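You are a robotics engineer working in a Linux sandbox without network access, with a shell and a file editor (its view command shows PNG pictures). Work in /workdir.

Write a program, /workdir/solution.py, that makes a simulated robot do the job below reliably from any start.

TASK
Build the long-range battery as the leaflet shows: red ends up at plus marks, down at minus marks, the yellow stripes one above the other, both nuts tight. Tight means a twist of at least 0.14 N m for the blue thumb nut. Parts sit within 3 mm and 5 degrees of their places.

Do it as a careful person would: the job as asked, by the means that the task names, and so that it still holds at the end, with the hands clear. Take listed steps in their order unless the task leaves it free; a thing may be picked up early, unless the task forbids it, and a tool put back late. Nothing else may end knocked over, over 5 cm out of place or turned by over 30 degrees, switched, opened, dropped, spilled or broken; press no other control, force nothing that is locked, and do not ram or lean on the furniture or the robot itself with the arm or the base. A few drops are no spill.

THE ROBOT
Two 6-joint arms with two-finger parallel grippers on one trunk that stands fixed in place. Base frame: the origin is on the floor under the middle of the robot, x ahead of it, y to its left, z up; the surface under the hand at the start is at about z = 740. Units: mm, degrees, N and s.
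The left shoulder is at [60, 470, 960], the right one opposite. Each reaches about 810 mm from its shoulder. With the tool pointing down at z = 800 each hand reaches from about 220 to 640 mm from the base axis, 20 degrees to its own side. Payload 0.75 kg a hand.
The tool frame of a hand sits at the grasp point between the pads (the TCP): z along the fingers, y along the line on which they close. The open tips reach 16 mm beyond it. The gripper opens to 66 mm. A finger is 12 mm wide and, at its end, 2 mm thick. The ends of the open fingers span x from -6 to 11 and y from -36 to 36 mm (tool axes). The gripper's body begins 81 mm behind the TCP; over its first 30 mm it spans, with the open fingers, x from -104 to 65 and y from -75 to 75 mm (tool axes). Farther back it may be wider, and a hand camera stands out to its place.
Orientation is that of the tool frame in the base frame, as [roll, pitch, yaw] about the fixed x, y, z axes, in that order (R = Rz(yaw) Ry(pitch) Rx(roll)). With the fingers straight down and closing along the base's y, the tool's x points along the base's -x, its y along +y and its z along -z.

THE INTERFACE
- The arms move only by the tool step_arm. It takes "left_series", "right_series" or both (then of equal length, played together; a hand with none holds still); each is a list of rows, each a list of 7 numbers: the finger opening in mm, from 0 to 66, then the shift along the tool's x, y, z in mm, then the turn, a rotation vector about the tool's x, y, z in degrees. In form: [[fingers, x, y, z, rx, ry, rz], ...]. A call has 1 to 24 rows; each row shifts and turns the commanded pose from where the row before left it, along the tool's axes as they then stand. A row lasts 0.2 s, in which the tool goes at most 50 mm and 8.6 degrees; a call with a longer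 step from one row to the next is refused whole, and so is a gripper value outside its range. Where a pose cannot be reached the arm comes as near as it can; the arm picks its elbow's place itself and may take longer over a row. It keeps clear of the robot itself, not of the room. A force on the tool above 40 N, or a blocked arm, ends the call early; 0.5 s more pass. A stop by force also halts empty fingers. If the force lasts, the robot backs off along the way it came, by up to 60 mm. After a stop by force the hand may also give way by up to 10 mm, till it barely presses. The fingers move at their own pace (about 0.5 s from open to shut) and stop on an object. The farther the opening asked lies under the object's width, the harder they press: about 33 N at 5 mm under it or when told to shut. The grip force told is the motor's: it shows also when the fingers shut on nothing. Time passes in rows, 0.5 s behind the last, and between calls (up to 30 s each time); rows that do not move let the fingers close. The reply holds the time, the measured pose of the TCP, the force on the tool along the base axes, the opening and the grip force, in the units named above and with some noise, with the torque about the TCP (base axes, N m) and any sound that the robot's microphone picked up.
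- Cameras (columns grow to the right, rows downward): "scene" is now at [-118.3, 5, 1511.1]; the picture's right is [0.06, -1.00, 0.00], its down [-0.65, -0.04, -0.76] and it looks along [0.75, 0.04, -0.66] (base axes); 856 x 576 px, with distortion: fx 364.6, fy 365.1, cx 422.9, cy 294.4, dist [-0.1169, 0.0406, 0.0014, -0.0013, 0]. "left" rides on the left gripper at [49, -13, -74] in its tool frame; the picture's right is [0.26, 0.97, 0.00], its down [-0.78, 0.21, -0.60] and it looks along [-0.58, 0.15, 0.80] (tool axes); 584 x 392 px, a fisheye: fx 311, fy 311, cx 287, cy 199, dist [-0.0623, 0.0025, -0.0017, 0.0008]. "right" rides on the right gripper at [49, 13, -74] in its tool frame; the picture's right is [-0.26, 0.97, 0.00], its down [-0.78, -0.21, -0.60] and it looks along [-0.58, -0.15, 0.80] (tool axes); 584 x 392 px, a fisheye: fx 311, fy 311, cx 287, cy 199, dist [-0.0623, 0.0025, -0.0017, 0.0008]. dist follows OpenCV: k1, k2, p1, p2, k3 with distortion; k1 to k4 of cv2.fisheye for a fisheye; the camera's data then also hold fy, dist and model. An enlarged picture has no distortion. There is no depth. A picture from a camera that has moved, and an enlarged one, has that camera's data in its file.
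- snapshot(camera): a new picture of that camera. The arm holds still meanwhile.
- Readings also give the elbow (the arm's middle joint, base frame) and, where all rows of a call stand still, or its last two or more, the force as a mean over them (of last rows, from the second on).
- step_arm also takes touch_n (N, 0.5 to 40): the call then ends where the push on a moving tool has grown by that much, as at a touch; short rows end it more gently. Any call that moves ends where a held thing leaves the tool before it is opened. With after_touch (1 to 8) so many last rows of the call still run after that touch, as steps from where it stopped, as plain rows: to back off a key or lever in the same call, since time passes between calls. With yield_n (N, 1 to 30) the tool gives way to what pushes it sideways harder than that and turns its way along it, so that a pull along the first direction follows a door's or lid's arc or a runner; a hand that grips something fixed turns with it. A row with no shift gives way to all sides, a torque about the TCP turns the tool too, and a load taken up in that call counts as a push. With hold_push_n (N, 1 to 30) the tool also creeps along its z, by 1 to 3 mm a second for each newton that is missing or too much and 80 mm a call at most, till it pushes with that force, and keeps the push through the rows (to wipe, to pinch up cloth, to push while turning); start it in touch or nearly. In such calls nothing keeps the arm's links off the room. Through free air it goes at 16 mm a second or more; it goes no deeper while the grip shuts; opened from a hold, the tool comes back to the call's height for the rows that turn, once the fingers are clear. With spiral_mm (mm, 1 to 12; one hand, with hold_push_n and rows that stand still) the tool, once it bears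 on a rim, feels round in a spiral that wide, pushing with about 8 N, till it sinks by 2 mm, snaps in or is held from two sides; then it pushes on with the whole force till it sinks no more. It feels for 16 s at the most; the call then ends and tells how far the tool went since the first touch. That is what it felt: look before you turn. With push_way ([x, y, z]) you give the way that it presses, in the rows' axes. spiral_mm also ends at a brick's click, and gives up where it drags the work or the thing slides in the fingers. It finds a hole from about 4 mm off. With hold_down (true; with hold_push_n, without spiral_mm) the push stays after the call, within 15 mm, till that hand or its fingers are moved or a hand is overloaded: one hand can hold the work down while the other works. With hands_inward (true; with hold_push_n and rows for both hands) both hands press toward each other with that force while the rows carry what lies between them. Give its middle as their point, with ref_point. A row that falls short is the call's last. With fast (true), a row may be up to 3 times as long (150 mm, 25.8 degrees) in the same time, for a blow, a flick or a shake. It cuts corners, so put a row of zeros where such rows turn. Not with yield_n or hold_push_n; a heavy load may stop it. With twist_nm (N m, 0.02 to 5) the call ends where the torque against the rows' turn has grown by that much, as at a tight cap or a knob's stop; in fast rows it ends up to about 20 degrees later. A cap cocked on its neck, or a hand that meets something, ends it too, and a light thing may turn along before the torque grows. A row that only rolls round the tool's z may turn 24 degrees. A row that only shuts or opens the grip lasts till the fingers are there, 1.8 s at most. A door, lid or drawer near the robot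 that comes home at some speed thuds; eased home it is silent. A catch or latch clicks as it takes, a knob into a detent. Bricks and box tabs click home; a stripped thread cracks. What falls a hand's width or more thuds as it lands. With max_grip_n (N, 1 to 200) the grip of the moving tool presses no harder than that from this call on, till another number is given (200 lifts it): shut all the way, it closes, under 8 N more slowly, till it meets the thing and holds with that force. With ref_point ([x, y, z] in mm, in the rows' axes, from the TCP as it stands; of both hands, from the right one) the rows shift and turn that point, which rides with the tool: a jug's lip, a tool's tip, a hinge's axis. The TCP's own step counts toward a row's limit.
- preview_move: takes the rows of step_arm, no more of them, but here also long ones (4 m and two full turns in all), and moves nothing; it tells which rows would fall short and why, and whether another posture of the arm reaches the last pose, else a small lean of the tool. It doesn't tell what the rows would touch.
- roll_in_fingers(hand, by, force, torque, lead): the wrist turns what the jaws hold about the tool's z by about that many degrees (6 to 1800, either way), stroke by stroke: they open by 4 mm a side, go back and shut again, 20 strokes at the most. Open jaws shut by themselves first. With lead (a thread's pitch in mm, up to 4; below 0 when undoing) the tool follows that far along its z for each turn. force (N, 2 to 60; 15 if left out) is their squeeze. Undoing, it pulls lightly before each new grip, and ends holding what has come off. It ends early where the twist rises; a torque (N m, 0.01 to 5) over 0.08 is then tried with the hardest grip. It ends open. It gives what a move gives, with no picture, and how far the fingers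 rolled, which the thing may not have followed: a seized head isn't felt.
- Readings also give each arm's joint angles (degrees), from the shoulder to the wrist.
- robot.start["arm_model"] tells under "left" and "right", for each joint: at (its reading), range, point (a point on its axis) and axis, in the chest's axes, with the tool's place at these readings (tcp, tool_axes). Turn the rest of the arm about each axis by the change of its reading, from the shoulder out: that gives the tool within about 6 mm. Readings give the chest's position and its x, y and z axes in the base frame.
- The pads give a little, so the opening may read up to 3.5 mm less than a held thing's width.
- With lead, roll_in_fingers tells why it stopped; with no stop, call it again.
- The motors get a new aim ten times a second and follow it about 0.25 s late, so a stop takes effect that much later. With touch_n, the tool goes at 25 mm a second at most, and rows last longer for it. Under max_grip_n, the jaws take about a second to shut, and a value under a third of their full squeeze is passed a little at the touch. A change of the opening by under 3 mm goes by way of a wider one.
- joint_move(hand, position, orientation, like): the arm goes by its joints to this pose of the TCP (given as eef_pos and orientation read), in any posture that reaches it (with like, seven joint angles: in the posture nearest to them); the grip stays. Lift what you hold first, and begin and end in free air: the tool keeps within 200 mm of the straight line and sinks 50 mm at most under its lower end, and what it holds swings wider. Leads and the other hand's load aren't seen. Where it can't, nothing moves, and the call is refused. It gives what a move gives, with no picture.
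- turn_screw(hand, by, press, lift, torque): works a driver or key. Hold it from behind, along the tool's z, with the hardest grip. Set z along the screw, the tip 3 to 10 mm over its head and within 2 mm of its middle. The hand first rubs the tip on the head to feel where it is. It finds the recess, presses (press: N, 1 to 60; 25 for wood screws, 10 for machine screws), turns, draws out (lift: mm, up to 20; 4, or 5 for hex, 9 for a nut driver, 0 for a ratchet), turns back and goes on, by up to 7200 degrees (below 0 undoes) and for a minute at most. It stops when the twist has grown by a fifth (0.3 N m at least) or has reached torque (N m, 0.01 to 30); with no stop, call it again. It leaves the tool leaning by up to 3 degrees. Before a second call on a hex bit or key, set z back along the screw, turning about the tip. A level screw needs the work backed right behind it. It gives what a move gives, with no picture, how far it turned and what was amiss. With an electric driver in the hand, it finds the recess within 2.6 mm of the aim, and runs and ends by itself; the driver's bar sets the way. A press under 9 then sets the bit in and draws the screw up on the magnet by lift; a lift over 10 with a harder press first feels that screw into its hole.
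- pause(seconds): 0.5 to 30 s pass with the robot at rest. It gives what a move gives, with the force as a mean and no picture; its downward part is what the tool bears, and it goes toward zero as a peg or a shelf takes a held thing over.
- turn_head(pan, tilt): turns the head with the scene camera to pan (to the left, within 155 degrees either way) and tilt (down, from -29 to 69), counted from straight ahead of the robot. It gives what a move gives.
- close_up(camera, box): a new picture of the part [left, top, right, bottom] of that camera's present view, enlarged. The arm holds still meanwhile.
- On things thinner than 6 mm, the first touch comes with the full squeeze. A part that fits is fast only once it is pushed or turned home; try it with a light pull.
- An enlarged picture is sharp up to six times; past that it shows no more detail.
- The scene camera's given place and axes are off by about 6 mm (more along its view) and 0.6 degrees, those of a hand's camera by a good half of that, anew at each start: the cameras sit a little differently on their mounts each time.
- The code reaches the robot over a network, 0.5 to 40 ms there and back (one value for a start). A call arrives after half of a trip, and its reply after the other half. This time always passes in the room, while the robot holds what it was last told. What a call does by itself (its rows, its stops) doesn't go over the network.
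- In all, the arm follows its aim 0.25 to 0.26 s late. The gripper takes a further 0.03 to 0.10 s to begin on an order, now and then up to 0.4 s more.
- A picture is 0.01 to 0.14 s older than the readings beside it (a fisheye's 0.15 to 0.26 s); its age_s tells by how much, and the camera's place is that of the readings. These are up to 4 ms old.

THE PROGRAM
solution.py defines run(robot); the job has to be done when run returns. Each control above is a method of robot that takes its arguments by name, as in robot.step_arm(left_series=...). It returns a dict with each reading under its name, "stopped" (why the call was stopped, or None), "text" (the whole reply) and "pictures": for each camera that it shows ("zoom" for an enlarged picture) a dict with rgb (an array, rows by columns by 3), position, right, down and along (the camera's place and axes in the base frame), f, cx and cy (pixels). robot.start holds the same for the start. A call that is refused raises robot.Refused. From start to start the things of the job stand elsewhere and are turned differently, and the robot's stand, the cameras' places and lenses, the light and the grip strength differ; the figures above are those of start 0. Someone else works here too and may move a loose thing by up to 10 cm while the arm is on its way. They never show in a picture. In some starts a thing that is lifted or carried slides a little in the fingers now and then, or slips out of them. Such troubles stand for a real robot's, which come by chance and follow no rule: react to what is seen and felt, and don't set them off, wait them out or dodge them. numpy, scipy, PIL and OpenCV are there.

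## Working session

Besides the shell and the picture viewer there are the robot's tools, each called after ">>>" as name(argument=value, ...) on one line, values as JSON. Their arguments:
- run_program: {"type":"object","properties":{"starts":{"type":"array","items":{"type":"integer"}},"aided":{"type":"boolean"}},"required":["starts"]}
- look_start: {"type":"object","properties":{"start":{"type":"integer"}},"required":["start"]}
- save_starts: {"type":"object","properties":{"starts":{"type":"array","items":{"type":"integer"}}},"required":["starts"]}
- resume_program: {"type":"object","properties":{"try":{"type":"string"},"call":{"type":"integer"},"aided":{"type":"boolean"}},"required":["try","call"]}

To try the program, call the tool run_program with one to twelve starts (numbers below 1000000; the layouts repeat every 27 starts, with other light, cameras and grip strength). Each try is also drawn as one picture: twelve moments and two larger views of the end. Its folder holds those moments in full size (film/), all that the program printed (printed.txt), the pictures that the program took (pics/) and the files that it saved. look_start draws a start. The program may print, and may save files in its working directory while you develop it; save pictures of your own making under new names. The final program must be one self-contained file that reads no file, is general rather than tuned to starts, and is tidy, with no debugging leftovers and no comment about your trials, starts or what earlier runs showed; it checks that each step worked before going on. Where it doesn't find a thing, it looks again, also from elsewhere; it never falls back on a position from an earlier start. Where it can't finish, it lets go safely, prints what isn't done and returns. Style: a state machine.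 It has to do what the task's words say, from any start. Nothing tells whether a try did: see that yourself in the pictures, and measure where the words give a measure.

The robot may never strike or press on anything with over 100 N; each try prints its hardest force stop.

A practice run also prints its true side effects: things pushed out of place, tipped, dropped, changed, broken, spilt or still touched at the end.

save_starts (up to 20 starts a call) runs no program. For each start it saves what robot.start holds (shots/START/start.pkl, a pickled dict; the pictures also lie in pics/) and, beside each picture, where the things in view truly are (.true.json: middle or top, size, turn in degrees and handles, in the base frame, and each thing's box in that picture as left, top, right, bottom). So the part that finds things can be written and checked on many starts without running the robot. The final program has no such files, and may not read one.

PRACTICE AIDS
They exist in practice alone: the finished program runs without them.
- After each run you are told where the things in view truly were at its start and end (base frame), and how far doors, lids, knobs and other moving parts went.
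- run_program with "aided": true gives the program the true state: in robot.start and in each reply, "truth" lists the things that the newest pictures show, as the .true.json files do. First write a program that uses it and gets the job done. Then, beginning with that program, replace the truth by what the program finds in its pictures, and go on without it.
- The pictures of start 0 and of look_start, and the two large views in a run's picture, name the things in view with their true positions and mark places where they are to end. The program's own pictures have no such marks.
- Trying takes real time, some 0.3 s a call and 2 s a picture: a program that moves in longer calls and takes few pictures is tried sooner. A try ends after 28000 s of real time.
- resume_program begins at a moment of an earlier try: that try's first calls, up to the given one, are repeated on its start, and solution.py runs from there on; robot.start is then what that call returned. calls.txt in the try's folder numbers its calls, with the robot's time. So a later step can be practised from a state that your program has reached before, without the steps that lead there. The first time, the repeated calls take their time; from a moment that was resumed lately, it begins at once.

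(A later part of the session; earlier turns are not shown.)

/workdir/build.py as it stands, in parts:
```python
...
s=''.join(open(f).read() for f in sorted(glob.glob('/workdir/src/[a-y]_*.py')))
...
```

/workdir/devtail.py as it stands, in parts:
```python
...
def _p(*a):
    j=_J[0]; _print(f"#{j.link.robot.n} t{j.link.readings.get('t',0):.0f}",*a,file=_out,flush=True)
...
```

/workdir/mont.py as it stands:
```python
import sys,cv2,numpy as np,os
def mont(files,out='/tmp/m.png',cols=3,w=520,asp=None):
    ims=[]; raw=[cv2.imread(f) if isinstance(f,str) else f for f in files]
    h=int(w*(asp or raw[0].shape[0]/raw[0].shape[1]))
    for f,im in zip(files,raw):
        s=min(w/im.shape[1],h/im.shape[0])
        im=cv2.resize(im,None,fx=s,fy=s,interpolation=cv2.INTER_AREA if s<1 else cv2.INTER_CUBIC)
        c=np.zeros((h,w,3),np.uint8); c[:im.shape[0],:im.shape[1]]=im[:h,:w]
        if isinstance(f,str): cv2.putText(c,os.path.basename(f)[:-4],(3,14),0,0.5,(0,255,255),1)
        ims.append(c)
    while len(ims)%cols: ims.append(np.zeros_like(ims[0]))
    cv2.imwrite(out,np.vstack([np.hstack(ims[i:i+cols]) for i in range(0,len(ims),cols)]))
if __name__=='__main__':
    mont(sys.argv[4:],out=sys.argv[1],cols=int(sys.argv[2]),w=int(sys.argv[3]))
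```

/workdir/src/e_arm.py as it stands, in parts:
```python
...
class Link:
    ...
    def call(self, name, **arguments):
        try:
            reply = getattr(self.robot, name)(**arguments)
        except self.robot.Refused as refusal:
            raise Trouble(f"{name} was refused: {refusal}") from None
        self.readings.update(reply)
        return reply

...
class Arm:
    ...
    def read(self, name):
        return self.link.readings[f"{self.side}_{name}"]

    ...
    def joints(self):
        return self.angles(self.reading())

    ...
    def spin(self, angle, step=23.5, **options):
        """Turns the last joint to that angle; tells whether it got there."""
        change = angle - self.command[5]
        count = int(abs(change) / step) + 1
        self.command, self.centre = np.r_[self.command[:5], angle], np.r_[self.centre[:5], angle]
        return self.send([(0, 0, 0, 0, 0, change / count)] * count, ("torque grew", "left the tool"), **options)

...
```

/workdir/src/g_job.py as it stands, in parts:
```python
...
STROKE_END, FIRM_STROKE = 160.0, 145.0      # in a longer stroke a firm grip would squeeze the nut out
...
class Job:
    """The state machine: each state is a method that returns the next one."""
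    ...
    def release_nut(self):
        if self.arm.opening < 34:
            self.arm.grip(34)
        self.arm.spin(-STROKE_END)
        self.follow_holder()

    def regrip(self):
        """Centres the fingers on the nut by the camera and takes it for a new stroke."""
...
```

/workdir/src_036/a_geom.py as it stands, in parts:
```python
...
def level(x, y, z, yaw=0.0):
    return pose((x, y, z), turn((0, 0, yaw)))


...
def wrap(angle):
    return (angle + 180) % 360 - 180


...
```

```bash
cd /workdir; cat src/e_arm.py
```

```text
# ---------------------------------------------------------------- one arm

JOINT_LOW = np.array([-170, -80, 22, -100, 14, -168])
JOINT_HIGH = np.array([170, 78, 150, 100, 122, 168])
FRICTION = np.array([0.32, 0.68, 0.42, 0.2, 0.12, 0.22])
SAG = np.array([0, 0.12, 0.12, 0.45, 0.5, 0])
ERROR_SPREAD = np.array([1, 1, 1, 3, 3, 3, 12, 12, 4, 0.4, 0.4])


class Trouble(Exception):
    """A step did not work out; the job goes on from a fresh look."""


class Link:
    """Calls the robot and keeps its newest readings."""

    def __init__(self, robot):
        self.robot, self.readings = robot, dict(robot.start)

    def call(self, name, **arguments):
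        try:
            reply = getattr(self.robot, name)(**arguments)
        except self.robot.Refused as refusal:
            raise Trouble(f"{name} was refused: {refusal}") from None
        self.readings.update(reply)
        return reply

    def close_up(self, camera, corners):
        return View(self.call("close_up", camera=camera, box=[int(v) for v in corners])["pictures"]["zoom"])


class Arm:
    """Kinematics and motion.  Joints: heading, shoulder, elbow, roll, pitch and spin.

    The readings come from the motors; `error` (joint offsets, shift and tilt of the shoulder)
    turns them into the true pose.  The soft joints stop short of their command by FRICTION
    and sag under the hand's weight.
    """

    def __init__(self, link, side):
        self.link, self.side = link, side
        start = link.robot.start
        model = start["arm_model"][side]
        points = np.vstack([model["point"], model["tcp"]])[[1, 3, 5, 7]]
        self.shoulder = points[0] + start["chest position"]
        self.lengths = norm(np.diff(points, axis=0), axis=1)
        self.lens = Lens(start["pictures"][side])
        self.mount = inv(self.reading()) @ self.lens.frame
        self.error, self.calibrated_at = np.zeros(11), None
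        self.bias = np.zeros(6)
        self.breakaway = {way: np.array([0.5, 0, 0.65]) for way in (-1, 1)}
        self.command = self.centre = self.joints
        self.opening = self.read("grip_width")

    def read(self, name):
        return self.link.readings[f"{self.side}_{name}"]

    def reading(self):
        rotation = Rotation.from_euler("xyz", self.read("orientation"), degrees=True)
        return pose(self.read("eef_pos"), rotation.as_matrix())

    def chain(self, joints):
        upper = turn((0, 0, joints[0])) @ turn((0, joints[1], 0))
        fore = upper @ turn((0, joints[2], 0))
        hand = fore @ turn((0, 0, joints[3])) @ turn((0, joints[4], 0)) @ turn((0, 0, joints[5]))
        return pose(self.shoulder + self.lengths @ np.array([upper[:, 2], fore[:, 2], hand[:, 2]]), hand)

    def angles(self, tools):
        """Inverse of chain, for one pose or many; beyond the reach the elbow comes out straight."""
        a, b, c = self.lengths
        x, y, z = (tools[..., :3, 3] - c * tools[..., :3, 2] - self.shoulder).T
        elbow = np.arccos(np.clip((x * x + y * y + z * z - a * a - b * b) / (2 * a * b), -1, 1))
        shoulder = np.arctan2(np.hypot(x, y), z) - np.arctan2(b * np.sin(elbow), a + b * np.cos(elbow))
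        heading = np.arctan2(y, x)
        hand = Rotation.from_euler("zy", -np.array([heading, shoulder + elbow]).T).as_matrix() @ tools[..., :3, :3]
        wrist = [np.arctan2(hand[..., 1, 2], hand[..., 0, 2]), np.arccos(np.clip(hand[..., 2, 2], -1, 1)),
                 np.arctan2(hand[..., 2, 1], -hand[..., 2, 0])]
        return np.degrees([heading, shoulder, elbow, *wrist]).T

    def base(self):
        return pose(self.shoulder + self.error[6:9], turn((*self.error[9:], 0))) @ pose(-self.shoulder)

    def true(self, joints):
        return self.base() @ self.chain(joints + self.error[:6])

    def solve(self, tools):
        return self.angles(inv(self.base()) @ tools) - self.error[:6]

    @property
    def joints(self):
        return self.angles(self.reading())

    @property
    def tool(self):
        return self.true(self.joints)

    def heading(self, place):
        return np.degrees(np.arctan2(*(place[:2, 3] - self.shoulder[:2])[::-1]))

    def within_reach(self, tool):
        """That pose, drawn toward the shoulder as far as the elbow needs."""
        while self.solve(tool)[2] < JOINT_LOW[2]:
            tool = pose(-3 * turn((0, 0, self.heading(tool)))[:, 0]) @ tool
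        return tool

    def jacobian(self, joints, point):
        """How far a point of the tool goes for a degree of each joint."""
        places = np.array([apply(self.true(joints + step), point) for step in np.eye(7, 6) * 0.01])
        return (places[:6] - places[6]).T / 0.01

    def balance(self, joints):
        """The command that pushes no joint away from these angles."""
        return joints + self.bias + SAG * self.jacobian(joints, (0, 0, -100))[2]

    def calibrate(self, sightings, place):
        """Sets `error` from joint angles and the poses, in the tool frame, of a thing at that place."""
        def misfit(error):
            self.error = error
            offs = [inv(place) @ self.true(joints) @ seen for joints, seen in sightings]
            return np.concatenate([error / ERROR_SPREAD]
                                  + [np.r_[turn_of(off[:3, :3]) / 0.15, off[:3, 3] / 0.4] for off in offs])

        self.error = least_squares(misfit, self.error).x

    def jump(self, tool):
        """A move by the joints through free air, after which the command is known exactly."""
        command = self.balance(self.solve(tool))
        target = self.chain(command)
        reply = self.link.call(
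            "joint_move", hand=self.side, position=target[:3, 3].tolist(), like=self.read("joint angles"),
            orientation=Rotation.from_matrix(target[:3, :3]).as_euler("xyz", degrees=True).tolist())
        self.command = self.centre = command
        self.heed(reply)

    def heed(self, reply, harmless=()):
        """Tells whether a move ran to its end.  A stop is a trouble, unless for a harmless reason."""
        if reply["stopped"]:
            self.command, self.centre = self.joints, self.balance(self.joints)
            if not any(reason in reply["stopped"] for reason in harmless):
                raise Trouble(reply["stopped"])
        return not reply["stopped"]

    def send(self, steps, harmless=(), **options):
        rows = [[float(self.opening), *map(float, step)] for step in steps]
        calls = [{self.side + "_series": rows[first:first + 24], **options} for first in range(0, len(rows), 24)]
        return all(self.heed(self.link.call("step_arm", **call), harmless) for call in calls)

    def play(self, commands):
        """Sends joint commands as rows, split where a step would be too long."""
        rows = []
        for command in commands:
            for count in itertools.count(int(np.abs(command - self.command).max() / 8) + 1):
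                poses = [self.chain(joints) for joints in np.linspace(self.command, command, count + 1)]
                steps = [inv(a) @ b for a, b in zip(poses, poses[1:])]
                steps = np.array([np.r_[step[:3, 3], turn_of(step[:3, :3])] for step in steps])
                if (norm(steps.reshape(-1, 2, 3), axis=2) < (36, 8.3)).all():
                    break
            rows.extend(steps)
            self.command = command
        self.send(rows)

    def spin(self, angle, step=23.5, **options):
        """Turns the last joint to that angle; tells whether it got there."""
        change = angle - self.command[5]
        count = int(abs(change) / step) + 1
        self.command, self.centre = np.r_[self.command[:5], angle], np.r_[self.centre[:5], angle]
        return self.send([(0, 0, 0, 0, 0, change / count)] * count, ("torque grew", "left the tool"), **options)

    def twist(self, change):
        """Turns the last joint a little further and reads the torque against it."""
        self.spin(self.command[5] + change)
        return self.read("moment")[2]

    def follow(self, path, free=True):
        """Goes through joint waypoints, leading each joint by its friction."""
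        commands, way = [], np.zeros(6)
        start = anchor = self.joints
        for joints in path:
            moving = np.abs(joints - anchor) > 0.15
            way, anchor = np.where(moving, np.sign(joints - anchor), way), np.where(moving, joints, anchor)
            commands.append(self.balance(joints) + FRICTION * way)
        self.centre = self.balance(path[-1])
        self.play(commands + commands[-1:])
        if free and path[-1][2] > 45:
            lag = (np.abs(self.joints - start) > 1) * np.clip(path[-1] - self.joints, -0.6, 0.6)
            self.bias = np.clip(self.bias + 0.2 * lag, -0.6, 0.6)

    def move(self, *tools, step=32.0, free=True):
        """Takes the TCP along straight lines through these poses."""
        path = [self.joints]
        for tool in tools:
            first, last = path[-1], self.solve(self.within_reach(tool))
            start, end = self.true(first), self.true(last)
            count = int(max(norm(end[:3, 3] - start[:3, 3]) / step, np.abs(last - first).max() / 6.5)) + 1
            for share in np.arange(1, count + 1) / count:
                joints = first + share * (last - first)
                between = pose(start[:3, 3] + share * (end - start)[:3, 3], self.true(joints)[:3, :3])
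                exact = self.solve(between)
                path.append(exact if np.abs(exact - joints).max() < 45 and exact[2] > 15 else joints)
        self.follow(path[1:], free)

    def lift(self, height, **options):
        self.move(raised(self.tool, height), **options)

    def hold(self, change=(0, 0, 0)):
        """The command that keeps the wrist as it is and pushes the first three joints by so much."""
        return np.r_[self.balance(self.joints)[:3] + change, self.centre[3:]]

    def lower(self, change):
        """Turns the shoulder alone."""
        lead = FRICTION[1] * np.sign(change)
        self.play([self.hold((0, lead + share * change, 0)) for share in (0.3, 0.6, 0.85, 1, 1)])

    def aim(self, tip, goal, tolerance=0.55):
        """Trims the heading and the elbow by short pulses, till the shoulder alone would lower
        the tip onto the goal.  Returns the miss that it found at first."""
        def needs():
            speeds = self.jacobian(self.joints, tip)[:, :3]
            need = np.linalg.solve(speeds, goal - apply(self.tool, tip))
            return need, np.abs(need) * norm(speeds - np.outer(speeds[:, 1], speeds[2] / speeds[2, 1]), axis=0)

        need, miss = needs()
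        first = norm(miss)
        for _ in range(12):
            if not 0.2 < need[1] < 1.3:
                self.lower(need[1] - 0.65)
                need, miss = needs()
                continue
            if norm(miss) < tolerance:
                break
            way, wanted = np.where(miss > 0.6 * tolerance, np.sign(need), 0), np.minimum(np.abs(need), 0.7)
            kick = way * (np.where(way > 0, self.breakaway[1], self.breakaway[-1]) + 1.15 * wanted)
            self.play([self.hold(share * kick) for share in (0, 1, 0.3)])
            before, (need, miss) = need, needs()
            gone = (before - need) * way
            short = np.where(gone < 0.3 * wanted, np.maximum(wanted, 0.1), wanted - gone)
            for side, values in self.breakaway.items():
                values[:] = np.clip(values + (way == side) * np.clip(0.7 * short, -0.15, 0.15), 0.25, 1.3)
        return first

    def dip(self, tip, z):
        """Lowers the tip to a height by the shoulder alone; tells how far it stays above it."""
        self.lower((z - apply(self.tool, tip)[2]) / self.jacobian(self.joints, tip)[2, 1])
        return apply(self.tool, tip)[2] - z

    def grip(self, opening):
        self.opening = opening
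        if not self.send(np.zeros((3, 6)), ("left the tool",)):
            self.send(np.zeros((3, 6)))
        return self.read("grip_width")

    def picture(self, points, widest=170):
        """An enlarged picture from the hand's camera, at rest, that shows these points."""
        self.link.call("pause", seconds=0.5)
        pixels = self.lens.pixels(apply(inv(self.tool @ self.mount), points))
        centre = (pixels.min(0) + pixels.max(0)) / 2
        half = np.clip(np.ptp(pixels, axis=0).max() / 2 + 12, 90, widest) * np.array([1, 0.25])
        centre = np.clip(centre, half, self.lens.size - half)
        view = self.link.close_up(self.side, np.r_[centre - half, centre + half])
        view.frame = self.tool @ self.mount
        return view

    def locate(self, view, shape, guesses, spread, search=0.0, blockers=()):
        """The best fit of a shape in a picture just taken; `found` is its pose on the bench."""
        camera, matches = view.frame, []
        screens = moved(fingers(self.read("grip_width")), inv(self.mount)) + moved(blockers, inv(camera))
        for guess in guesses:
            guess = inv(camera) @ guess
            if search:
                guess = slid(view, shape, guess, min(170, search * view.focal[0] / guess[2, 3]), screens)[0]
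            matches.append(Match(view, shape, guess, spread, 24 if spread[0] > 2 else 12, screens))
        match = max(matches, key=Match.merit)
        match.found = camera @ match.pose
        return match

    def find_camera(self):
        """Sets the camera's mount by where it sees the fingers."""
        shape = fingers(self.read("grip_width"))
        view = self.picture(apply(self.tool, box((0, 8), (-36, 36), (10,))))
        match = Match(view, shape, slid(view, shape, inv(self.mount), 80)[0], (0.5, 0.5, 0.5, 4, 4, 4))
        if match.quality() > 0.35:
            self.mount = inv(match.pose)
        return match.quality() > 0.35
```

```bash
cd /workdir; cat src/d_scene.py; cat devtail.py; cat build.py
```

```text
# ---------------------------------------------------------------- the map of the bench

GRID_STEP = 2.0
GRID = np.stack(np.meshgrid(np.arange(170, 800, GRID_STEP), np.arange(-500, 680, GRID_STEP), indexing="ij"), -1)
SMALL, LARGE = (0.1, 0.1, 0.1, 5, 5, 0.1), (0.1, 0.1, 3, 7, 7, 8)      # how far a first guess may be off


def ramp(value, start, end):
    return np.clip((value - start) / (end - start), 0, 1)


def gap(a, b):
    """Level distance between two poses."""
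    return norm(a[:2, 3] - b[:2, 3])


def grid_index(points):
    return np.rint((np.asarray(points)[..., :2] - GRID[0, 0]) / GRID_STEP).astype(np.int32)


def value_at(image, points):
    index = grid_index(points).clip(0, np.array(image.shape) - 1)
    return image[index[..., 0], index[..., 1]]


def colour_maps(view):
    """How much each pixel looks like the table, or like one of the parts' colours."""
    def basis(pixels):
        u, v = np.moveaxis(pixels / 400 - 1, -1, 0)
        return np.stack([u ** 0, u, v, u * u, u * v, v * v], -1)

    logs = np.log(view.rgb + 4)
    pixels = view.pixels(apply(inv(view.frame), box(range(270, 670, 8), range(-420, 570, 8), (TABLE,))))
    pixels = pixels[view.inside(pixels)]
    samples = view.colours(pixels[None], logs)[0]
    plain = norm(samples - np.median(samples, 0), axis=1) < 0.4
    for _ in range(4):
        fit = np.linalg.lstsq(basis(pixels[plain]), samples[plain], rcond=None)[0]
        plain = norm(samples - basis(pixels) @ fit, axis=1) < 0.2
    table = basis(np.stack(np.meshgrid(*map(np.arange, view.size)), -1)) @ fit
    relative = (logs - table.clip(samples[plain].min(0), samples[plain].max(0))).astype(np.float32)
    light, red, blue = relative.mean(2), relative[..., 0] - relative[..., 1], relative[..., 2] - relative[..., 1]
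    hue, relief = np.hypot(red, blue), light - cv2.GaussianBlur(light, (0, 0), 3)
    return {"table": ramp(light, -0.6, -0.4) * ramp(hue, 0.22, 0.12) * ramp(relief, -0.1, -0.04),
            "dark": ramp(light, -0.45, -0.7) * ramp(hue, 0.4, 0.25),
            "red": ramp(red, 0.35, 0.7) * ramp(blue, -0.35, -0.2),
            "teal": ramp(red, -0.12, -0.3) * ramp(blue, 0.35, 0.2),
            "blue": ramp(blue, 0.25, 0.45) * ramp(red, -0.2, -0.4),
            "wood": ramp(blue, -0.14, -0.28) * ramp(red, 0.75, 0.55) * ramp(red, 0.02, 0.12)}


def patch(image, outer, inner=None, yaw=0.0):
    """Mean of a map over a disc (radius) or a rectangle (half sides), less an inner one."""
    reach = int(norm(np.atleast_1d(outer)) / GRID_STEP) + 1
    steps = np.arange(-reach, reach + 1) * GRID_STEP
    points = np.stack(np.meshgrid(steps, steps, indexing="ij"), -1) @ turn((0, 0, yaw))[:2, :2]

    def within(size):
        return norm(points, axis=2) <= size if np.isscalar(size) else (np.abs(points) <= size).all(2)

    kernel = (within(outer) & ~(within(inner) if inner else np.False_)).astype(np.float32)
    return cv2.filter2D(image, -1, kernel / kernel.sum())


def peaks(scores, least, apart, count):
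    """Places and yaws of the best scores; `scores` holds a map for each yaw."""
    stack, found = np.array(list(scores.values())), []
    best, yaws = stack.max(0), np.array(list(scores))[stack.argmax(0)]
    while len(found) < count and best.max() > least:
        at = np.unravel_index(best.argmax(), best.shape)
        found.append(level(*GRID[at], TABLE, yaws[at]))
        best[norm(GRID - GRID[at], axis=2) < apart] = 0
    return found


class Survey:
    """Finds the things on the table: their colours propose places, their edges confirm them."""

    def __init__(self, views):
        self.views, self.maps = views, [colour_maps(view) for view in views]

    def layer(self, z, *colours):
        """These colours as they appear on the level plane z above the table."""
        total, weight = np.zeros(GRID.shape[:2], np.float32), np.full(GRID.shape[:2], 1e-3, np.float32)
        points = np.dstack([GRID, np.full(GRID.shape[:2], TABLE + z)])
        for view, maps in zip(self.views, self.maps):
            pixels = view.pixels(apply(inv(view.frame), points))
            seen = view.inside(pixels)
            total += seen * view.colours(pixels, np.minimum(sum(maps[name] for name in colours), 1))
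            weight += seen
        return total / weight

    def facing(self, place):
        """The view that shows a place most nearly in its middle."""
        return min(self.views, key=lambda view: np.abs(
            view.pixels(apply(inv(view.frame), place[:3, 3])) / view.size - 0.5).max())

    def fit(self, shape, guess, spread=SMALL, search=0, blockers=()):
        """The match of a shape near a guess; `found` is its pose, brought along the line of sight
        to the height of the guess."""
        view = self.facing(guess)
        back = inv(view.frame)

        def grounded(seen):
            ray = view.frame[:3, :3] @ seen[:3, 3]
            seen = view.frame @ seen
            return pose(ray * (guess[2, 3] - seen[2, 3]) / ray[2]) @ seen

        start = grounded(slid(view, shape, back @ guess, search, step=2)[0]) if search else guess
        match = Match(view, shape, back @ start, spread, 9, moved(blockers, back))
        match.found = grounded(match.pose)
        return match

    def confirm(self, shape, guesses, least, *options, **more):
        """The poses, best first, at which the shape fits with at least that quality."""
        matches = [self.fit(shape, guess, *options, **more) for guess in guesses]
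        return [match.found for match in sorted(matches, key=Match.merit, reverse=True) if match.quality() >= least]

    def plates(self, z, *colours):
        """Where something of the size of the holder or the lid shows, either way round."""
        inside, dark = self.layer(z, *colours), self.layer(z, "dark")
        scores = {yaw: patch(inside, (57, 34), yaw=yaw) - patch(dark, (80, 57), (68, 45), yaw)
                  for yaw in range(0, 180, 6)}
        return [at @ level(0, 0, 0, yaw) for at in peaks(scores, 0.45, 70, 4) for yaw in (0, 180)]

    def holder(self, shape, last):
        """The holder with all that is built into it, or None."""
        found = [] if last is None else self.confirm(shape, [last], 0.6, LARGE, 16)
        if not found and last is not None:
            found = self.confirm(shape, [last @ level(0, 0, 0, yaw) for yaw in range(-48, 49, 6)], 0.55, LARGE, 110)
        found = found or self.confirm(shape, self.plates(14, "dark", "red", "teal"), 0.45, LARGE, 40)
        return found[0] if found else None

    def loose_things(self, holder, assembly):
        """The racks and the parts that stand upright outside the holder."""
        wood, blue = self.layer(14, "wood"), self.layer(8, "blue")
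        scores = {yaw: patch(wood, (66, 26), yaw=yaw) - patch(wood, (84, 44), (74, 34), yaw)
                  for yaw in range(0, 180, 6)}
        racks = self.confirm(RACK.shape, peaks(scores, 0.35, 50, 2), 0.25, (0.1, 0.1, 3, 5, 5, 0.1))
        lids = [at for at in self.plates(6, "dark", "teal") if gap(at, holder) > 70]
        screens = moved(assembly, holder)
        things = [Thing(RACK, at) for at in racks]
        things += [Thing(LID, at) for at in self.confirm(LID.shape, lids, 0.55, LARGE, blockers=screens)[:1]]
        sleeve = patch(self.layer(30, "teal") + self.layer(50, "teal"), 7) / 2
        for hole in [rack @ level(x, 0, SOCKET_FLOOR) for rack in racks for x in RACK_HOLES]:
            if value_at(sleeve, hole[:3, 3]) > 0.6:
                found = self.confirm(RED_DOWN.shape, [hole], 0.4, blockers=moved(RACK.shape[:1], raised(hole, -5)))
                things += [Thing(RED_DOWN, at) for at in found]
        sleeve = patch(self.layer(5, "teal") + self.layer(25, "teal"), 7) / 2
        cap = patch(self.layer(68, "red"), 10, 5)
        cells = peaks({0: np.minimum(sleeve, cap) + sleeve * cap}, 0.6, 19, 12)
        nuts = peaks({0: patch(blue, 9) - 2 * patch(blue, 22, 16)}, 0.3, 18, 8)
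        for kind, guesses, least in ((RED_UP, cells, 0.45), (NUT, nuts, 0.4)):
            for at in self.confirm(kind.shape, guesses, least, blockers=screens):
                outside = (np.abs(apply(inv(holder), at[:3, 3])[:2]) > (63, 40)).any()
                if outside and all(gap(at, thing.pose) > 15 for thing in things):
                    things.append(Thing(kind, at))
        return things

    def fallen(self, kind, screens):
        """Cells or nuts that lie on their side."""
        if kind is NUT:
            scores, yaws = {0: patch(self.layer(10, "blue"), 6)}, range(0, 180, 15)
        else:
            body, yaws = self.layer(14, "teal", "red"), (0, 180)
            scores = {yaw: patch(body, (32, 8), yaw=yaw) - patch(body, (46, 22), (40, 16), yaw)
                      for yaw in range(0, 180, 4)}
        guesses = [at @ level(0, 0, 0, yaw) for at in peaks(scores, 0.5, 20, 4) for yaw in yaws]
        found = self.confirm(moved(kind.shape, kind.lying()), guesses, 0.55, (0.1, 0.1, 5, 5, 5, 2), blockers=screens)
        return [Thing(kind, at @ kind.lying()) for at in found]


class Ground:
    """The table apart from the job's things: how far each place is from its edges and from
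    other objects, and a slope over whatever stands at the back, the leaflet above all."""

    def __init__(self, survey, things, before):
        clutter = (survey.layer(0, "table") < 0.75).astype(np.uint8)
        self.clutter = clutter = clutter & before.clutter if before else clutter
        for thing in things:
            eye, points = survey.facing(thing.pose).frame[:3, 3], thing.cloud()
            shadow = eye + (points - eye) * (TABLE - eye[2]) / (points[:, 2:] - eye[2])
            outline = cv2.convexHull(grid_index(np.vstack([points, shadow]))[:, ::-1].copy())
            cv2.fillConvexPoly(clutter, outline, 0)
            cv2.polylines(clutter, [outline], True, 0, 9)
        _, labels, sizes, _ = cv2.connectedComponentsWithStats(cv2.dilate(clutter, np.ones((3, 3))))
        large = (sizes[:, 2:4].max(1) * GRID_STEP > 70)[labels] & (labels > 0)
        self.room = GRID_STEP * cv2.distanceTransform((~large).astype(np.uint8), cv2.DIST_L2, 3)
        back = np.maximum.accumulate(large & (GRID[..., 0] > 560), axis=0).astype(np.uint8)
        self.depth = GRID_STEP * cv2.morphologyEx(back, cv2.MORPH_CLOSE, np.ones((1, 41))).cumsum(0)
        behind = ((self.depth > 0) & (self.depth < 90))[::4, ::8]
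        self.backdrop = np.c_[GRID[::4, ::8][behind] - (15, 0), TABLE + 3.2 * self.depth[::4, ::8][behind]]

    def bears(self, thing):
        """False for what is merely drawn on the leaflet."""
        return value_at(self.depth, thing.pose[:3, 3]) < 20


# ---- development harness
import pickle, os, time, glob
np.set_printoptions(precision=1, suppress=True, linewidth=220)
RESUME = None
class _Log:
    def __init__(s, robot): s.r=robot; s.n=0; s.Refused=robot.Refused; s.start=robot.start; s.f=open('log.pkl','wb')
    def __getattr__(s, name):
        f=getattr(s.r,name)
        def g(**kw):
            r=f(**kw); s.n+=1
            pickle.dump((s.n,name,kw,{k:v for k,v in r.items() if k!='pictures'}),s.f); s.f.flush()
            if r.get('stopped') or r.get('sound'): _p('!!',name,(r.get('stopped') or '')[:90],r.get('sound') or '')
            return r
        return g
_out=open('dev.txt','w'); _J=[None]
def _p(*a):
    j=_J[0]; _print(f"#{j.link.robot.n} t{j.link.readings.get('t',0):.0f}",*a,file=_out,flush=True)
_print=print
def print(*a): _print(*a); _p('PRINT',*a)
def _overlay(m):
    im=np.ascontiguousarray((255*(m.view.rgb[...,::-1].clip(0,255)/255.)**0.7).astype(np.uint8))
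    if len(m.good):
        for p,g in zip(m.edges.pixels,m.good): cv2.circle(im,(int(p[0]+.5),int(p[1]+.5)),1,(0,255,0) if g else (0,0,255),-1)
    return im
_locate=Arm.locate
def _loc(self,view,shape,guesses,spread,search=0.0,blockers=()):
    import sys
    m=_locate(self,view,shape,guesses,spread,search,blockers); who=sys._getframe(1).f_code.co_name; d=inv(guesses[0])@m.found
    _p(' see',who,f'q{m.quality():.2f} n{len(m.good)} s{search:.0f}',m.found[:3,3],'d',(m.found-guesses[0])[:3,3],turn_of(d[:3,:3]))
    cv2.imwrite(f'o{self.link.robot.n:03d}_{who}.jpg',_overlay(m)); return m
Arm.locate=_loc
def _wrap(cls,name,show):
    f=getattr(cls,name)
    def g(self,*a,**k):
        n=_J[0].link.robot.n; r=f(self,*a,**k); show(self,r,a,k,_J[0].link.robot.n-n); return r
    g.__name__=name; setattr(cls,name,g)
_wrap(Arm,'aim',lambda s,r,a,k,n:_p(f'  aim {r:.1f} calls {n} elbow {s.joints[2]:.0f}',s.bias.round(2).tolist()))
_wrap(Arm,'dip',lambda s,r,a,k,n:_p(f'  dip {r:.1f}'))
_wrap(Arm,'calibrate',lambda s,r,a,k,n:_p('  cal',s.error))
_wrap(Arm,'find_camera',lambda s,r,a,k,n:_p('  mount',r,s.mount[:3,3]))
_wrap(Arm,'grip',lambda s,r,a,k,n:a[0]==0 and _p('  grip',r,'at',s.tool[:3,3]))
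_wrap(Arm,'spin',lambda s,r,a,k,n:k and _p('  spin',r,f'{s.joints[5]:.0f}','Mz',s.read('moment')[2],'g',s.read('grip_width'),'trim',_J[0].trim[:3].round(2).tolist(),'yaw',round(yaw_of(_J[0].frame),1)))
_wrap(Arm,'twist',lambda s,r,a,k,n:_p('  twist',r,'g',s.read('grip_width')))
def _miss(j):
    pad,tool=j.over_nut(); return j.arm.tool[:3,:3].T@(apply(tool,pad)-apply(j.arm.tool,pad))
_wrap(Job,'release_nut',lambda s,r,a,k,n:_p('   miss',_miss(s),'trim',s.trim[:3].round(2).tolist(),'holder',s.frame[:2,3],round(yaw_of(s.frame),1)))
_wrap(Job,'sight_holder',lambda s,r,a,k,n:a[0]==6 and _p('   parts',[round(float(r.quality(f'part {i}')),2) for i in range(len(s.built))],'yaw',round(yaw_of(s.frame),1)))
def _dump(job,name):
    link=job.link; job.link=None
    for a in job.arms: a.link=None
    class P(pickle.Pickler):
        def persistent_id(s,o):
            if isinstance(o,Kind): return ('k',o.name)
            if isinstance(o,type) and o.__name__ in globals() and o.__module__==Job.__module__: return ('c',o.__name__)
            if o is job: return ('j','')
            if getattr(o,'__self__',None) is job: return ('m',o.__name__)
    try: P(open(f's{link.robot.n:04d}_{name}.pkl','wb')).dump(dict(job.__dict__))
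    except Exception as e: _print('dump',e)
    job.link=link
    for a in job.arms: a.link=link
def _load(job,f):
    class U(pickle.Unpickler):
        def persistent_load(s,i):
            return {'k':lambda:[k for k in globals().values() if isinstance(k,Kind) and k.name==i[1]][0],'c':lambda:globals()[i[1]],'j':lambda:job,'m':lambda:getattr(job,i[1])}[i[0]]()
    job.__dict__.update(U(open(f,'rb')).load())
def _state(name):
    f=getattr(Job,name)
    def g(self):
        _p('STATE',name,self.arm.side); _dump(self,name); r=f(self)
        if name in('survey','search'): _p('  holder',self.holder[:2,3],round(yaw_of(self.holder)),[(t.kind.name[:5],*t.pose[:2,3].round().astype(int).tolist()) for t in self.loose])
        if name=='choose' and r.__name__ in('fetch','carry','calibrate'):
            m=self.move; _p('  move',m.kind.name,m.arm.side,f'c{m.cost:.0f}',m.source[:3,3],m.arm.solve(m.source@m.grasp).round(),'->',m.target[:3,3],m.arm.solve(m.target@m.grasp).round(),None if m.place is None else m.place[:2,3])
        return r
    g.__name__=name; setattr(Job,name,g)
for _n in 'prepare survey choose calibrate fetch carry set_down insert start_nut reach_nut run_down tighten inspect recover give_up search review'.split():
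    if hasattr(Job,_n): _state(_n)
def run(robot):
    robot=_Log(robot)
    if RESUME:
        job=Job.__new__(Job); _J[0]=job; _load(job,RESUME); job.link=Link(robot)
        for a in job.arms: a.link=job.link
        job.link.call('pause',seconds=.5); job.prepare=getattr(job,os.path.basename(RESUME)[6:-4])
    else: job=Job(robot); _J[0]=job
    job.run()
import glob,sys
s=''.join(open(f).read() for f in sorted(glob.glob('/workdir/src/[a-y]_*.py')))
if len(sys.argv)>1:
    t=open('/workdir/devtail.py').read()
    if len(sys.argv)>2 and sys.argv[2]!='-': t=t.replace('RESUME = None','RESUME = %r'%('/workdir/'+sys.argv[2]))
    s+=t
    if len(sys.argv)>3: s+=open(sys.argv[3]).read()
open('/workdir/solution.py','w').write(s); compile(s,'solution.py','exec'); print(len(s.splitlines()),'lines')
```

```bash
cd /workdir; cat x4.py; echo ------; cat x5.py; echo ------; cat t24.py; echo -----; cat t19.py; cat lib.py; ls runs/037_start4/*tighten* runs/040_start8/*tighten* runs/040_start9/*tighten* runs/040_start10/*tighten*
```

```text
def _truth(job,tag):
    a=job.arm; mz=a.read('moment')[2]; F=a.read('wrist_force')
    r=job.link.call('close_up',camera=job.arm.side,box=[230,200,390,240])
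    th=r['truth']; th=th['things'] if isinstance(th,dict) and 'things' in th else th
    if isinstance(th,dict): th=[t for v in th.values() for t in (v['things'] if isinstance(v,dict) else v)]
    h=[t for t in th if t['name']=='cell holder'][0]; l=[t for t in th if t['name']=='contact lid'][0]
    ns=sorted([t for t in th if t['name']=='blue thumb nut'],key=lambda t:t['centre'][1])
    if not hasattr(job,'h0'): job.h0=h; _p(ns)
    _p(tag,f"j6 {a.joints[5]:.0f} err {a.command[5]-a.joints[5]:.2f} Mz",mz,'F',F,'g',a.read('grip_width'),f"z {a.tool[2,3]:.1f} H",h['centre'][:2],h['yaw'],'lid t',l['tilt'],'rel',[round(wrap(n['yaw']-h['yaw']),1) for n in ns])
    return h['yaw']
_load0=_load
def _load(job,f):
    _load0(job,f); job.over_place=False; job.missed=[]; job.twists={}; job.ground=None
    job.screwing.append(job.screwing[0])
_wrap(Arm,'twist',lambda s,r,a,k,n:s.opening==0 and _truth(_J[0],'      '))
_wrap(Job,'follow_holder',lambda s,r,a,k,n:s.arm.opening==0 and _p('        miss',_miss(s)))
Job.survey=lambda s:None
------
def _truth(job,tag,cam='scene',box=[300,150,600,400]):
    r=job.link.call('close_up',camera=cam,box=box)
    th=r['truth']; th=th['things'] if isinstance(th,dict) and 'things' in th else th
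    if isinstance(th,dict): th=[t for v in th.values() for t in (v['things'] if isinstance(v,dict) else v)]
    _p(tag,[{k:v for k,v in t.items() if k in('centre','yaw','tilt')} for t in th if t['name']=='cell holder'], 'expected',None if job.held is None else apply(job.arm.tool@job.held,(0,0,44)),'g',job.arm.read('grip_width'))
def _carry(s):
    _truth(s,'before')
    s.arm.lift(28,step=7,free=False); _truth(s,'lift'); h=s.held; s.sight_load(); _p('held',(inv(h)@s.held)[:3,3],turn_of((inv(h)@s.held)[:3,:3]));_truth(s,'lift'); s.held=h
    s.arm.lift(50,step=7,free=False); _truth(s,'lift'); h=s.held; s.sight_load(); _p('held',(inv(h)@s.held)[:3,3],turn_of((inv(h)@s.held)[:3,:3]));_truth(s,'lift'); s.held=h
    s.go_over(s.arm,s.move.target@inv(s.held),80); _truth(s,'over');  s.sight_load(); _p('held',(inv(h)@s.held)[:3,3],turn_of((inv(h)@s.held)[:3,:3]));_truth(s,'over')
Job.carry=_carry
------
from lib import *
from t19 import log
import re
rows=[]
for run in ('037_start1','037_start3','037_start4','039_start2','040_start8','040_start9','040_start10'):
    L={n:r for n,nm,kw,r in log(run)}; side=None; H=None; pend=None
    for line in open(f'runs/{run}/dev.txt'):
        n=int(line.split()[0][1:])
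        if 'STATE' in line: side=line.split()[-1]; pend=None
        m=re.search(r'miss .* holder \[\s*(\S+)\s+(\S+?)\s*\] (\S+)',line)
        if m: H=np.array([float(x) for x in m.groups()]); pend=None; continue
        m=re.search(r'twist (\S+) g (\S+)',line)
        if m and float(m.group(2))<20:
            a,b=L[n-1] if side+'_orientation' in L[n-1] else L[n-2],L[n]
            R=Rotation.from_euler('xyz',b[side+'_orientation'],degrees=True).as_matrix(); step=46 if b[side+'_finger_force']<28 else 12
            pend=(float(m.group(1)),float(m.group(2)),np.degrees(np.arctan2(R[1,0],R[0,0]))+step/2,np.array(b[side+'_eef_pos']),b[side+'_finger_force']); continue
        m=re.search(r'see sight_holder q(\S+) n\d+ s\d+ \[(.*?)\] d \[(.*?)\] \[(.*?)\]',line)
        if m and pend and float(m.group(1))>0.6:
            p=np.array(m.group(2).split(),float); dy=float(m.group(4).split()[2]); H2=np.r_[p[:2],H[2]+dy]
            T1,T2=level(*H[:2],0,H[2]),level(*H2[:2],0,H2[2])
            st=min(STUDS,key=lambda s:norm(apply(T1,(*s,0))[:2]-pend[3][:2])); n1,n2=apply(T1,(*st,0)),apply(T2,(*st,0))
            ang=wrap(pend[2]-np.degrees(np.arctan2(*(H[:2]-n1[:2])[::-1])))
            rows.append((run,pend[4],ang,pend[0],pend[1],norm(n2-n1),dy)); H=H2; pend=None
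for weak in (True,False):
    R=np.array([r[1:] for r in rows if (r[1]<28)==weak]); print('weak' if weak else 'strong',len(R),sorted({(r[0],round(r[1])) for r in rows if (r[1]<28)==weak}))
    for lo in range(-180,180,30):
        s=R[(R[:,1]>=lo)&(R[:,1]<lo+30)]
        if len(s): print(lo,lo+30,'n',len(s),'Mz %.3f'%s[:,2].mean(),'g min %.1f'%s[:,3].min(),'nut moved %.1f max %.1f'%(s[:,4].mean(),s[:,4].max()),'dyaw %.1f'%s[:,5].mean())
-----
import pickle,sys,numpy as np
def log(run):
    f=open(f'runs/{run}/log.pkl','rb'); out=[]
    while 1:
        try: out.append(pickle.load(f))
        except EOFError: return out
if __name__=='__main__':
  for run,side,a in (('030_start3','right',668),('030_start0','left',626),('030_start5','right',601)):
    L=log(run)
    print(run,'idle',[r[side+'_moment'][2] for n,nm,kw,r in L if a<n<=a+8])
    for n,nm,kw,r in L:
        if a+20<n<a+62 and nm=='step_arm' and r[side+'_grip_width']<20: print(n,r[side+'_finger_force'],r[side+'_wrist_force'],r[side+'_moment'],r[side+'_grip_width'],r[side+'_joint angles'][-1],r[side+'_eef_pos'])
import glob,json,pickle,sys,os
for f in sorted(glob.glob('/workdir/src/[a-y]_*.py')): exec(compile(open(f).read(),f,'exec'))
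from mont import mont
np.set_printoptions(precision=2,suppress=True,linewidth=200)
def data(f):
    d=json.load(open(f+'.json')); d['rgb']=cv2.imread(f+'.png')[...,::-1].copy(); return d
def view(f): return View(data(f))
def overlay(ms,k=1):
    ms=ms if isinstance(ms,list) else [ms]
    im=np.ascontiguousarray((255*(ms[0].view.rgb[...,::-1].clip(0,255)/255.)**0.7).astype(np.uint8))
    for m in ms:
      if len(m.good):
        for p,g in zip(m.edges.pixels,m.good): cv2.circle(im,(int(p[0]+.5),int(p[1]+.5)),1,(0,255,0) if g else (0,0,255),-1)
    return im
def calibrate(views,Ts,make,p,free,spans=(4,3,3,3,3),spread=(3,3,3,10,10,10),groups=None,loose=1.0):
    """joint fit of shape parameters and poses; groups: views sharing a pose"""
    p=dict(p); groups=groups or list(range(len(views))); Ts=list(Ts); nf=len(free)
    for span in spans:
        N=nf+6*len(Ts); H=np.zeros((N,N)); b=np.zeros(N); allr=[]
        H[:nf,:nf]+=np.eye(nf)*0.3
        for g in range(len(Ts)): H[nf+6*g:nf+6*g+6,nf+6*g:nf+6*g+6]+=np.diag(1/np.array(spread,float)**2)
        for vi,(v,g) in enumerate(zip(views,groups)):
            T=Ts[g]; sh=make(p,vi); e=Edges(v,sh,T,spacing=3); o,ex,st=e.profiles(v,span)
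            pick=(st/(1+(o/(2*e.slack[:,None]*loose))**2)).argmax(1); ar=np.arange(len(e)); sure=st[ar,pick]; t=np.where(sure>0,ex[ar,pick],0)
            c=e.slack*loose*max(1,span/3); w=sure/(1+(t/c)**2)**2/c**2; allr+=list(np.abs(t[sure>.15]))
            J=np.zeros((len(e),N)); J[:,nf+6*g:nf+6*g+6]=e.jacobian
            from scipy.spatial import cKDTree
            for k,name in enumerate(free):
                sh2=make(dict(p,**{name:p[name]+0.02}),vi)
                for pi,(A,B) in enumerate(zip(sh,sh2)):
                    sel=e.part==pi
                    if not sel.any() or np.allclose(A.points,B.points): continue
                    n=len(A.points); ii,jj=np.triu_indices(n,1); P=e.points[sel]
                    a=A.points[ii]; d=A.points[jj]-a; L2=(d*d).sum(1)+1e-12
                    if n>40:
                        uv=v.pixels(apply(T,A.points)); od=cv2.convexHull(uv.astype(np.float32),returnPoints=False).ravel(); ii,jj=od,np.roll(od,-1); a=A.points[ii]; d=A.points[jj]-a; L2=(d*d).sum(1)+1e-12
                    s=(((P[:,None]-a)*d).sum(2)/L2).clip(0,1); dist=norm(a+d*s[...,None]-P[:,None],axis=2)+1e-7*np.sqrt(L2); m=dist.argmin(1); s=s[np.arange(len(P)),m][:,None]
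                    P2=B.points[ii[m]]*(1-s)+B.points[jj[m]]*s; P1=A.points[ii[m]]*(1-s)+A.points[jj[m]]*s
                    J[sel,k]=((v.pixels(apply(T,P2))-v.pixels(apply(T,P1)))*e.normals[sel]).sum(1)/0.02
            H+=J.T@(J*w[:,None]); b+=J.T@(w*t)
        x=np.linalg.solve(H,b)
        for k,name in enumerate(free): p[name]+=x[k]
        Ts=[T@pose(x[nf+6*g+3:nf+6*g+6],turn(x[nf+6*g:nf+6*g+3])) for g,T in enumerate(Ts)]
    print({k:round(float(v),2) for k,v in p.items()},'median res',round(float(np.median(allr)),3))
    return p,Ts
def state(f):
    class Job: pass
    job=Job()
    class U(pickle.Unpickler):
        def persistent_load(s,i):
            return {'k':lambda:[k for k in globals().values() if isinstance(k,Kind) and k.name==i[1]][0],'c':lambda:globals()[i[1]],'j':lambda:job,'m':lambda:i[1]}[i[0]]()
    d=U(open(f,'rb')).load(); job=globals()['Job'].__new__(globals()['Job']); job.__dict__.update(d); return job
def pics(run,camera=None):
    return [f[:-5] for f in sorted(glob.glob(f'/workdir/runs/{run}/pics/*_zoom.json'),key=lambda f:int(os.path.basename(f).split('_')[0]))]
runs/037_start4/s0660_tighten.pkl
runs/037_start4/s0760_tighten.pkl
runs/037_start4/s0857_tighten.pkl
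runs/040_start10/s0574_tighten.pkl
runs/040_start10/s0699_tighten.pkl
runs/040_start10/s0740_tighten.pkl
runs/040_start10/s0831_tighten.pkl
runs/040_start8/s0639_tighten.pkl
runs/040_start8/s0795_tighten.pkl
runs/040_start8/s0899_tighten.pkl
runs/040_start8/s1045_tighten.pkl
runs/040_start8/s1120_tighten.pkl
runs/040_start8/s1178_tighten.pkl
runs/040_start9/s0558_tighten.pkl
runs/040_start9/s0633_tighten.pkl
runs/040_start9/s0724_tighten.pkl
```

```bash
cd /workdir; cat > x6.py <<'EOF'
def _truth(job,tag):
    a=job.arm; mz=a.read('moment')[2]; F=a.read('wrist_force')
    r=job.link.call('close_up',camera=job.arm.side,box=[230,200,390,240])
    th=r['truth']; th=th['things'] if isinstance(th,dict) and 'things' in th else th
    if isinstance(th,dict): th=[t for v in th.values() for t in (v['things'] if isinstance(v,dict) else v)]
    h=[t for t in th if t['name']=='cell holder'][0]; l=[t for t in th if t['name']=='contact lid'][0]
    ns=sorted([t for t in th if t['name']=='blue thumb nut'],key=lambda t:(inv(level(*h['centre'][:2],0,h['yaw']))@np.r_[t['centre'],1])[0])
    if not hasattr(job,'h0'): job.h0=h; _p(ns)
    _p(tag,f"j6 {a.joints[5]:.0f} err {a.command[5]-a.joints[5]:.2f} Mz",mz,'g',a.read('grip_width'),a.read('finger_force'),f"H",h['centre'][:2],h['yaw'],'lid t',l['tilt'],'rel',[round(wrap(n['yaw']-h['yaw']),1) for n in ns],[n['centre'][2] for n in ns])
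    return h['yaw']
def _tighten(s):
    arm=s.arm
    for lev in (0.04,0.06,0.08,0.10,0.12,0.14,0.16,0.18):
        for k in range(6):
            s.regrip(); 
            free=arm.spin(FIRM_STROKE-STROKE_END,8,twist_nm=lev)
            _truth(s,f'LEVEL {lev} free {free}')
            if not free: break
            if k>=2 and lev>0.07: break
    s.release_nut()
    return None
Job.tighten=_tighten
EOF
python3 build.py dev runs/037_start4/s0660_tighten.pkl x6.py; grep -n "STATE\|PRINT" runs/037_start4/dev.txt | tail -22
```

```text
1827 lines
274:#565 t786 STATE set_down right
275:#570 t794 STATE survey right
277:#575 t803 STATE choose right
279:#575 t803 STATE fetch left
283:#585 t817 STATE carry left
285:#590 t826 STATE insert left
292:#603 t838 STATE start_nut left
293:#603 t838 PRINT nut built in
294:#604 t844 STATE run_down left
323:#656 t948 PRINT nut run down by 2049 degrees
326:#660 t952 STATE tighten left
375:#745 t1031 PRINT nut tightened with up to 0.20 N m
378:#750 t1038 STATE reach_nut left
380:#760 t1063 STATE tighten right
431:#842 t1140 PRINT nut tightened with up to 0.17 N m
434:#847 t1147 STATE reach_nut right
436:#857 t1172 STATE tighten left
471:#912 t1223 PRINT nut tightened with up to 0.16 N m
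474:#917 t1230 STATE survey left
476:#922 t1238 STATE choose left
477:#922 t1238 STATE inspect left
479:#928 t1252 PRINT the battery is built
```

>>> resume_program(try="037_start4", call=660, aided=true)

```text
start 4: the program ran to its end; ended at 1291 s after 281 calls; force stops 0; side effects: lr nut0 is still touched; picture: runs/041_start4/film.png
truly, at the start (base frame, mm): cell holder middle [580.0, 89.0, 784.0], turned -74.0 degrees; teal cell middle [377.0, -204.0, 775.0], turned 84.0 degrees; teal cell middle [432.0, -103.0, 780.0], turned -115.0 degrees; teal cell middle [471.0, 124.0, 775.0], turned -74.0 degrees; teal cell middle [468.0, -27.0, 780.0], turned -115.0 degrees; teal cell middle [452.0, 546.0, 775.0], turned -166.0 degrees; teal cell middle [349.0, 163.0, 780.0], turned -121.0 degrees; contact lid middle [568.0, 357.0, 751.0], turned -129.0 degrees; blue thumb nut middle [619.0, -108.0, 747.0], turned 96.0 degrees; blue thumb nut middle [357.0, -285.0, 747.0], turned 106.0 degrees; cell rack middle [450.0, -65.0, 750.0], turned -115.0 degrees; cell rack middle [371.0, 199.0, 750.0], turned -121.0 degrees
truly, at the end (base frame, mm): cell holder middle [320.0, 15.0, 784.0], turned -121.0 degrees; teal cell middle [326.0, -18.0, 779.0], turned 83.0 degrees; teal cell middle [339.0, 4.0, 779.0], turned -88.0 degrees; teal cell middle [351.0, 25.0, 779.0], turned -120.0 degrees; teal cell middle [314.0, 47.0, 779.0], turned -89.0 degrees; teal cell middle [301.0, 26.0, 779.0], turned 133.0 degrees; teal cell middle [288.0, 5.0, 779.0], turned 164.0 degrees; contact lid middle [320.0, 15.0, 825.0], turned -121.0 degrees; blue thumb nut middle [353.0, 52.0, 827.0], turned -138.0 degrees; blue thumb nut middle [302.0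, -32.0, 827.0], turned -36.0 degrees; cell rack middle [371.0, 199.0, 750.0], turned -121.0 degrees; cell rack middle [449.0, -67.0, 750.0], turned -115.0 degrees; flight stack plate middle [403.0, -698.0, 751.0], turned -87.0 degrees; blue motor arm middle [405.0, -781.0, 760.0], turned 4.0 degrees; leaflet middle [786.0, 191.0, 873.0], turned -81.0 degrees; red motor arm middle [400.0, -853.0, 760.0], turned 2.0 degrees
_tighten: the fingers do not settle round the nut
_tighten: the fingers do not settle round the nut
_tighten: the fingers do not settle round the nut
```

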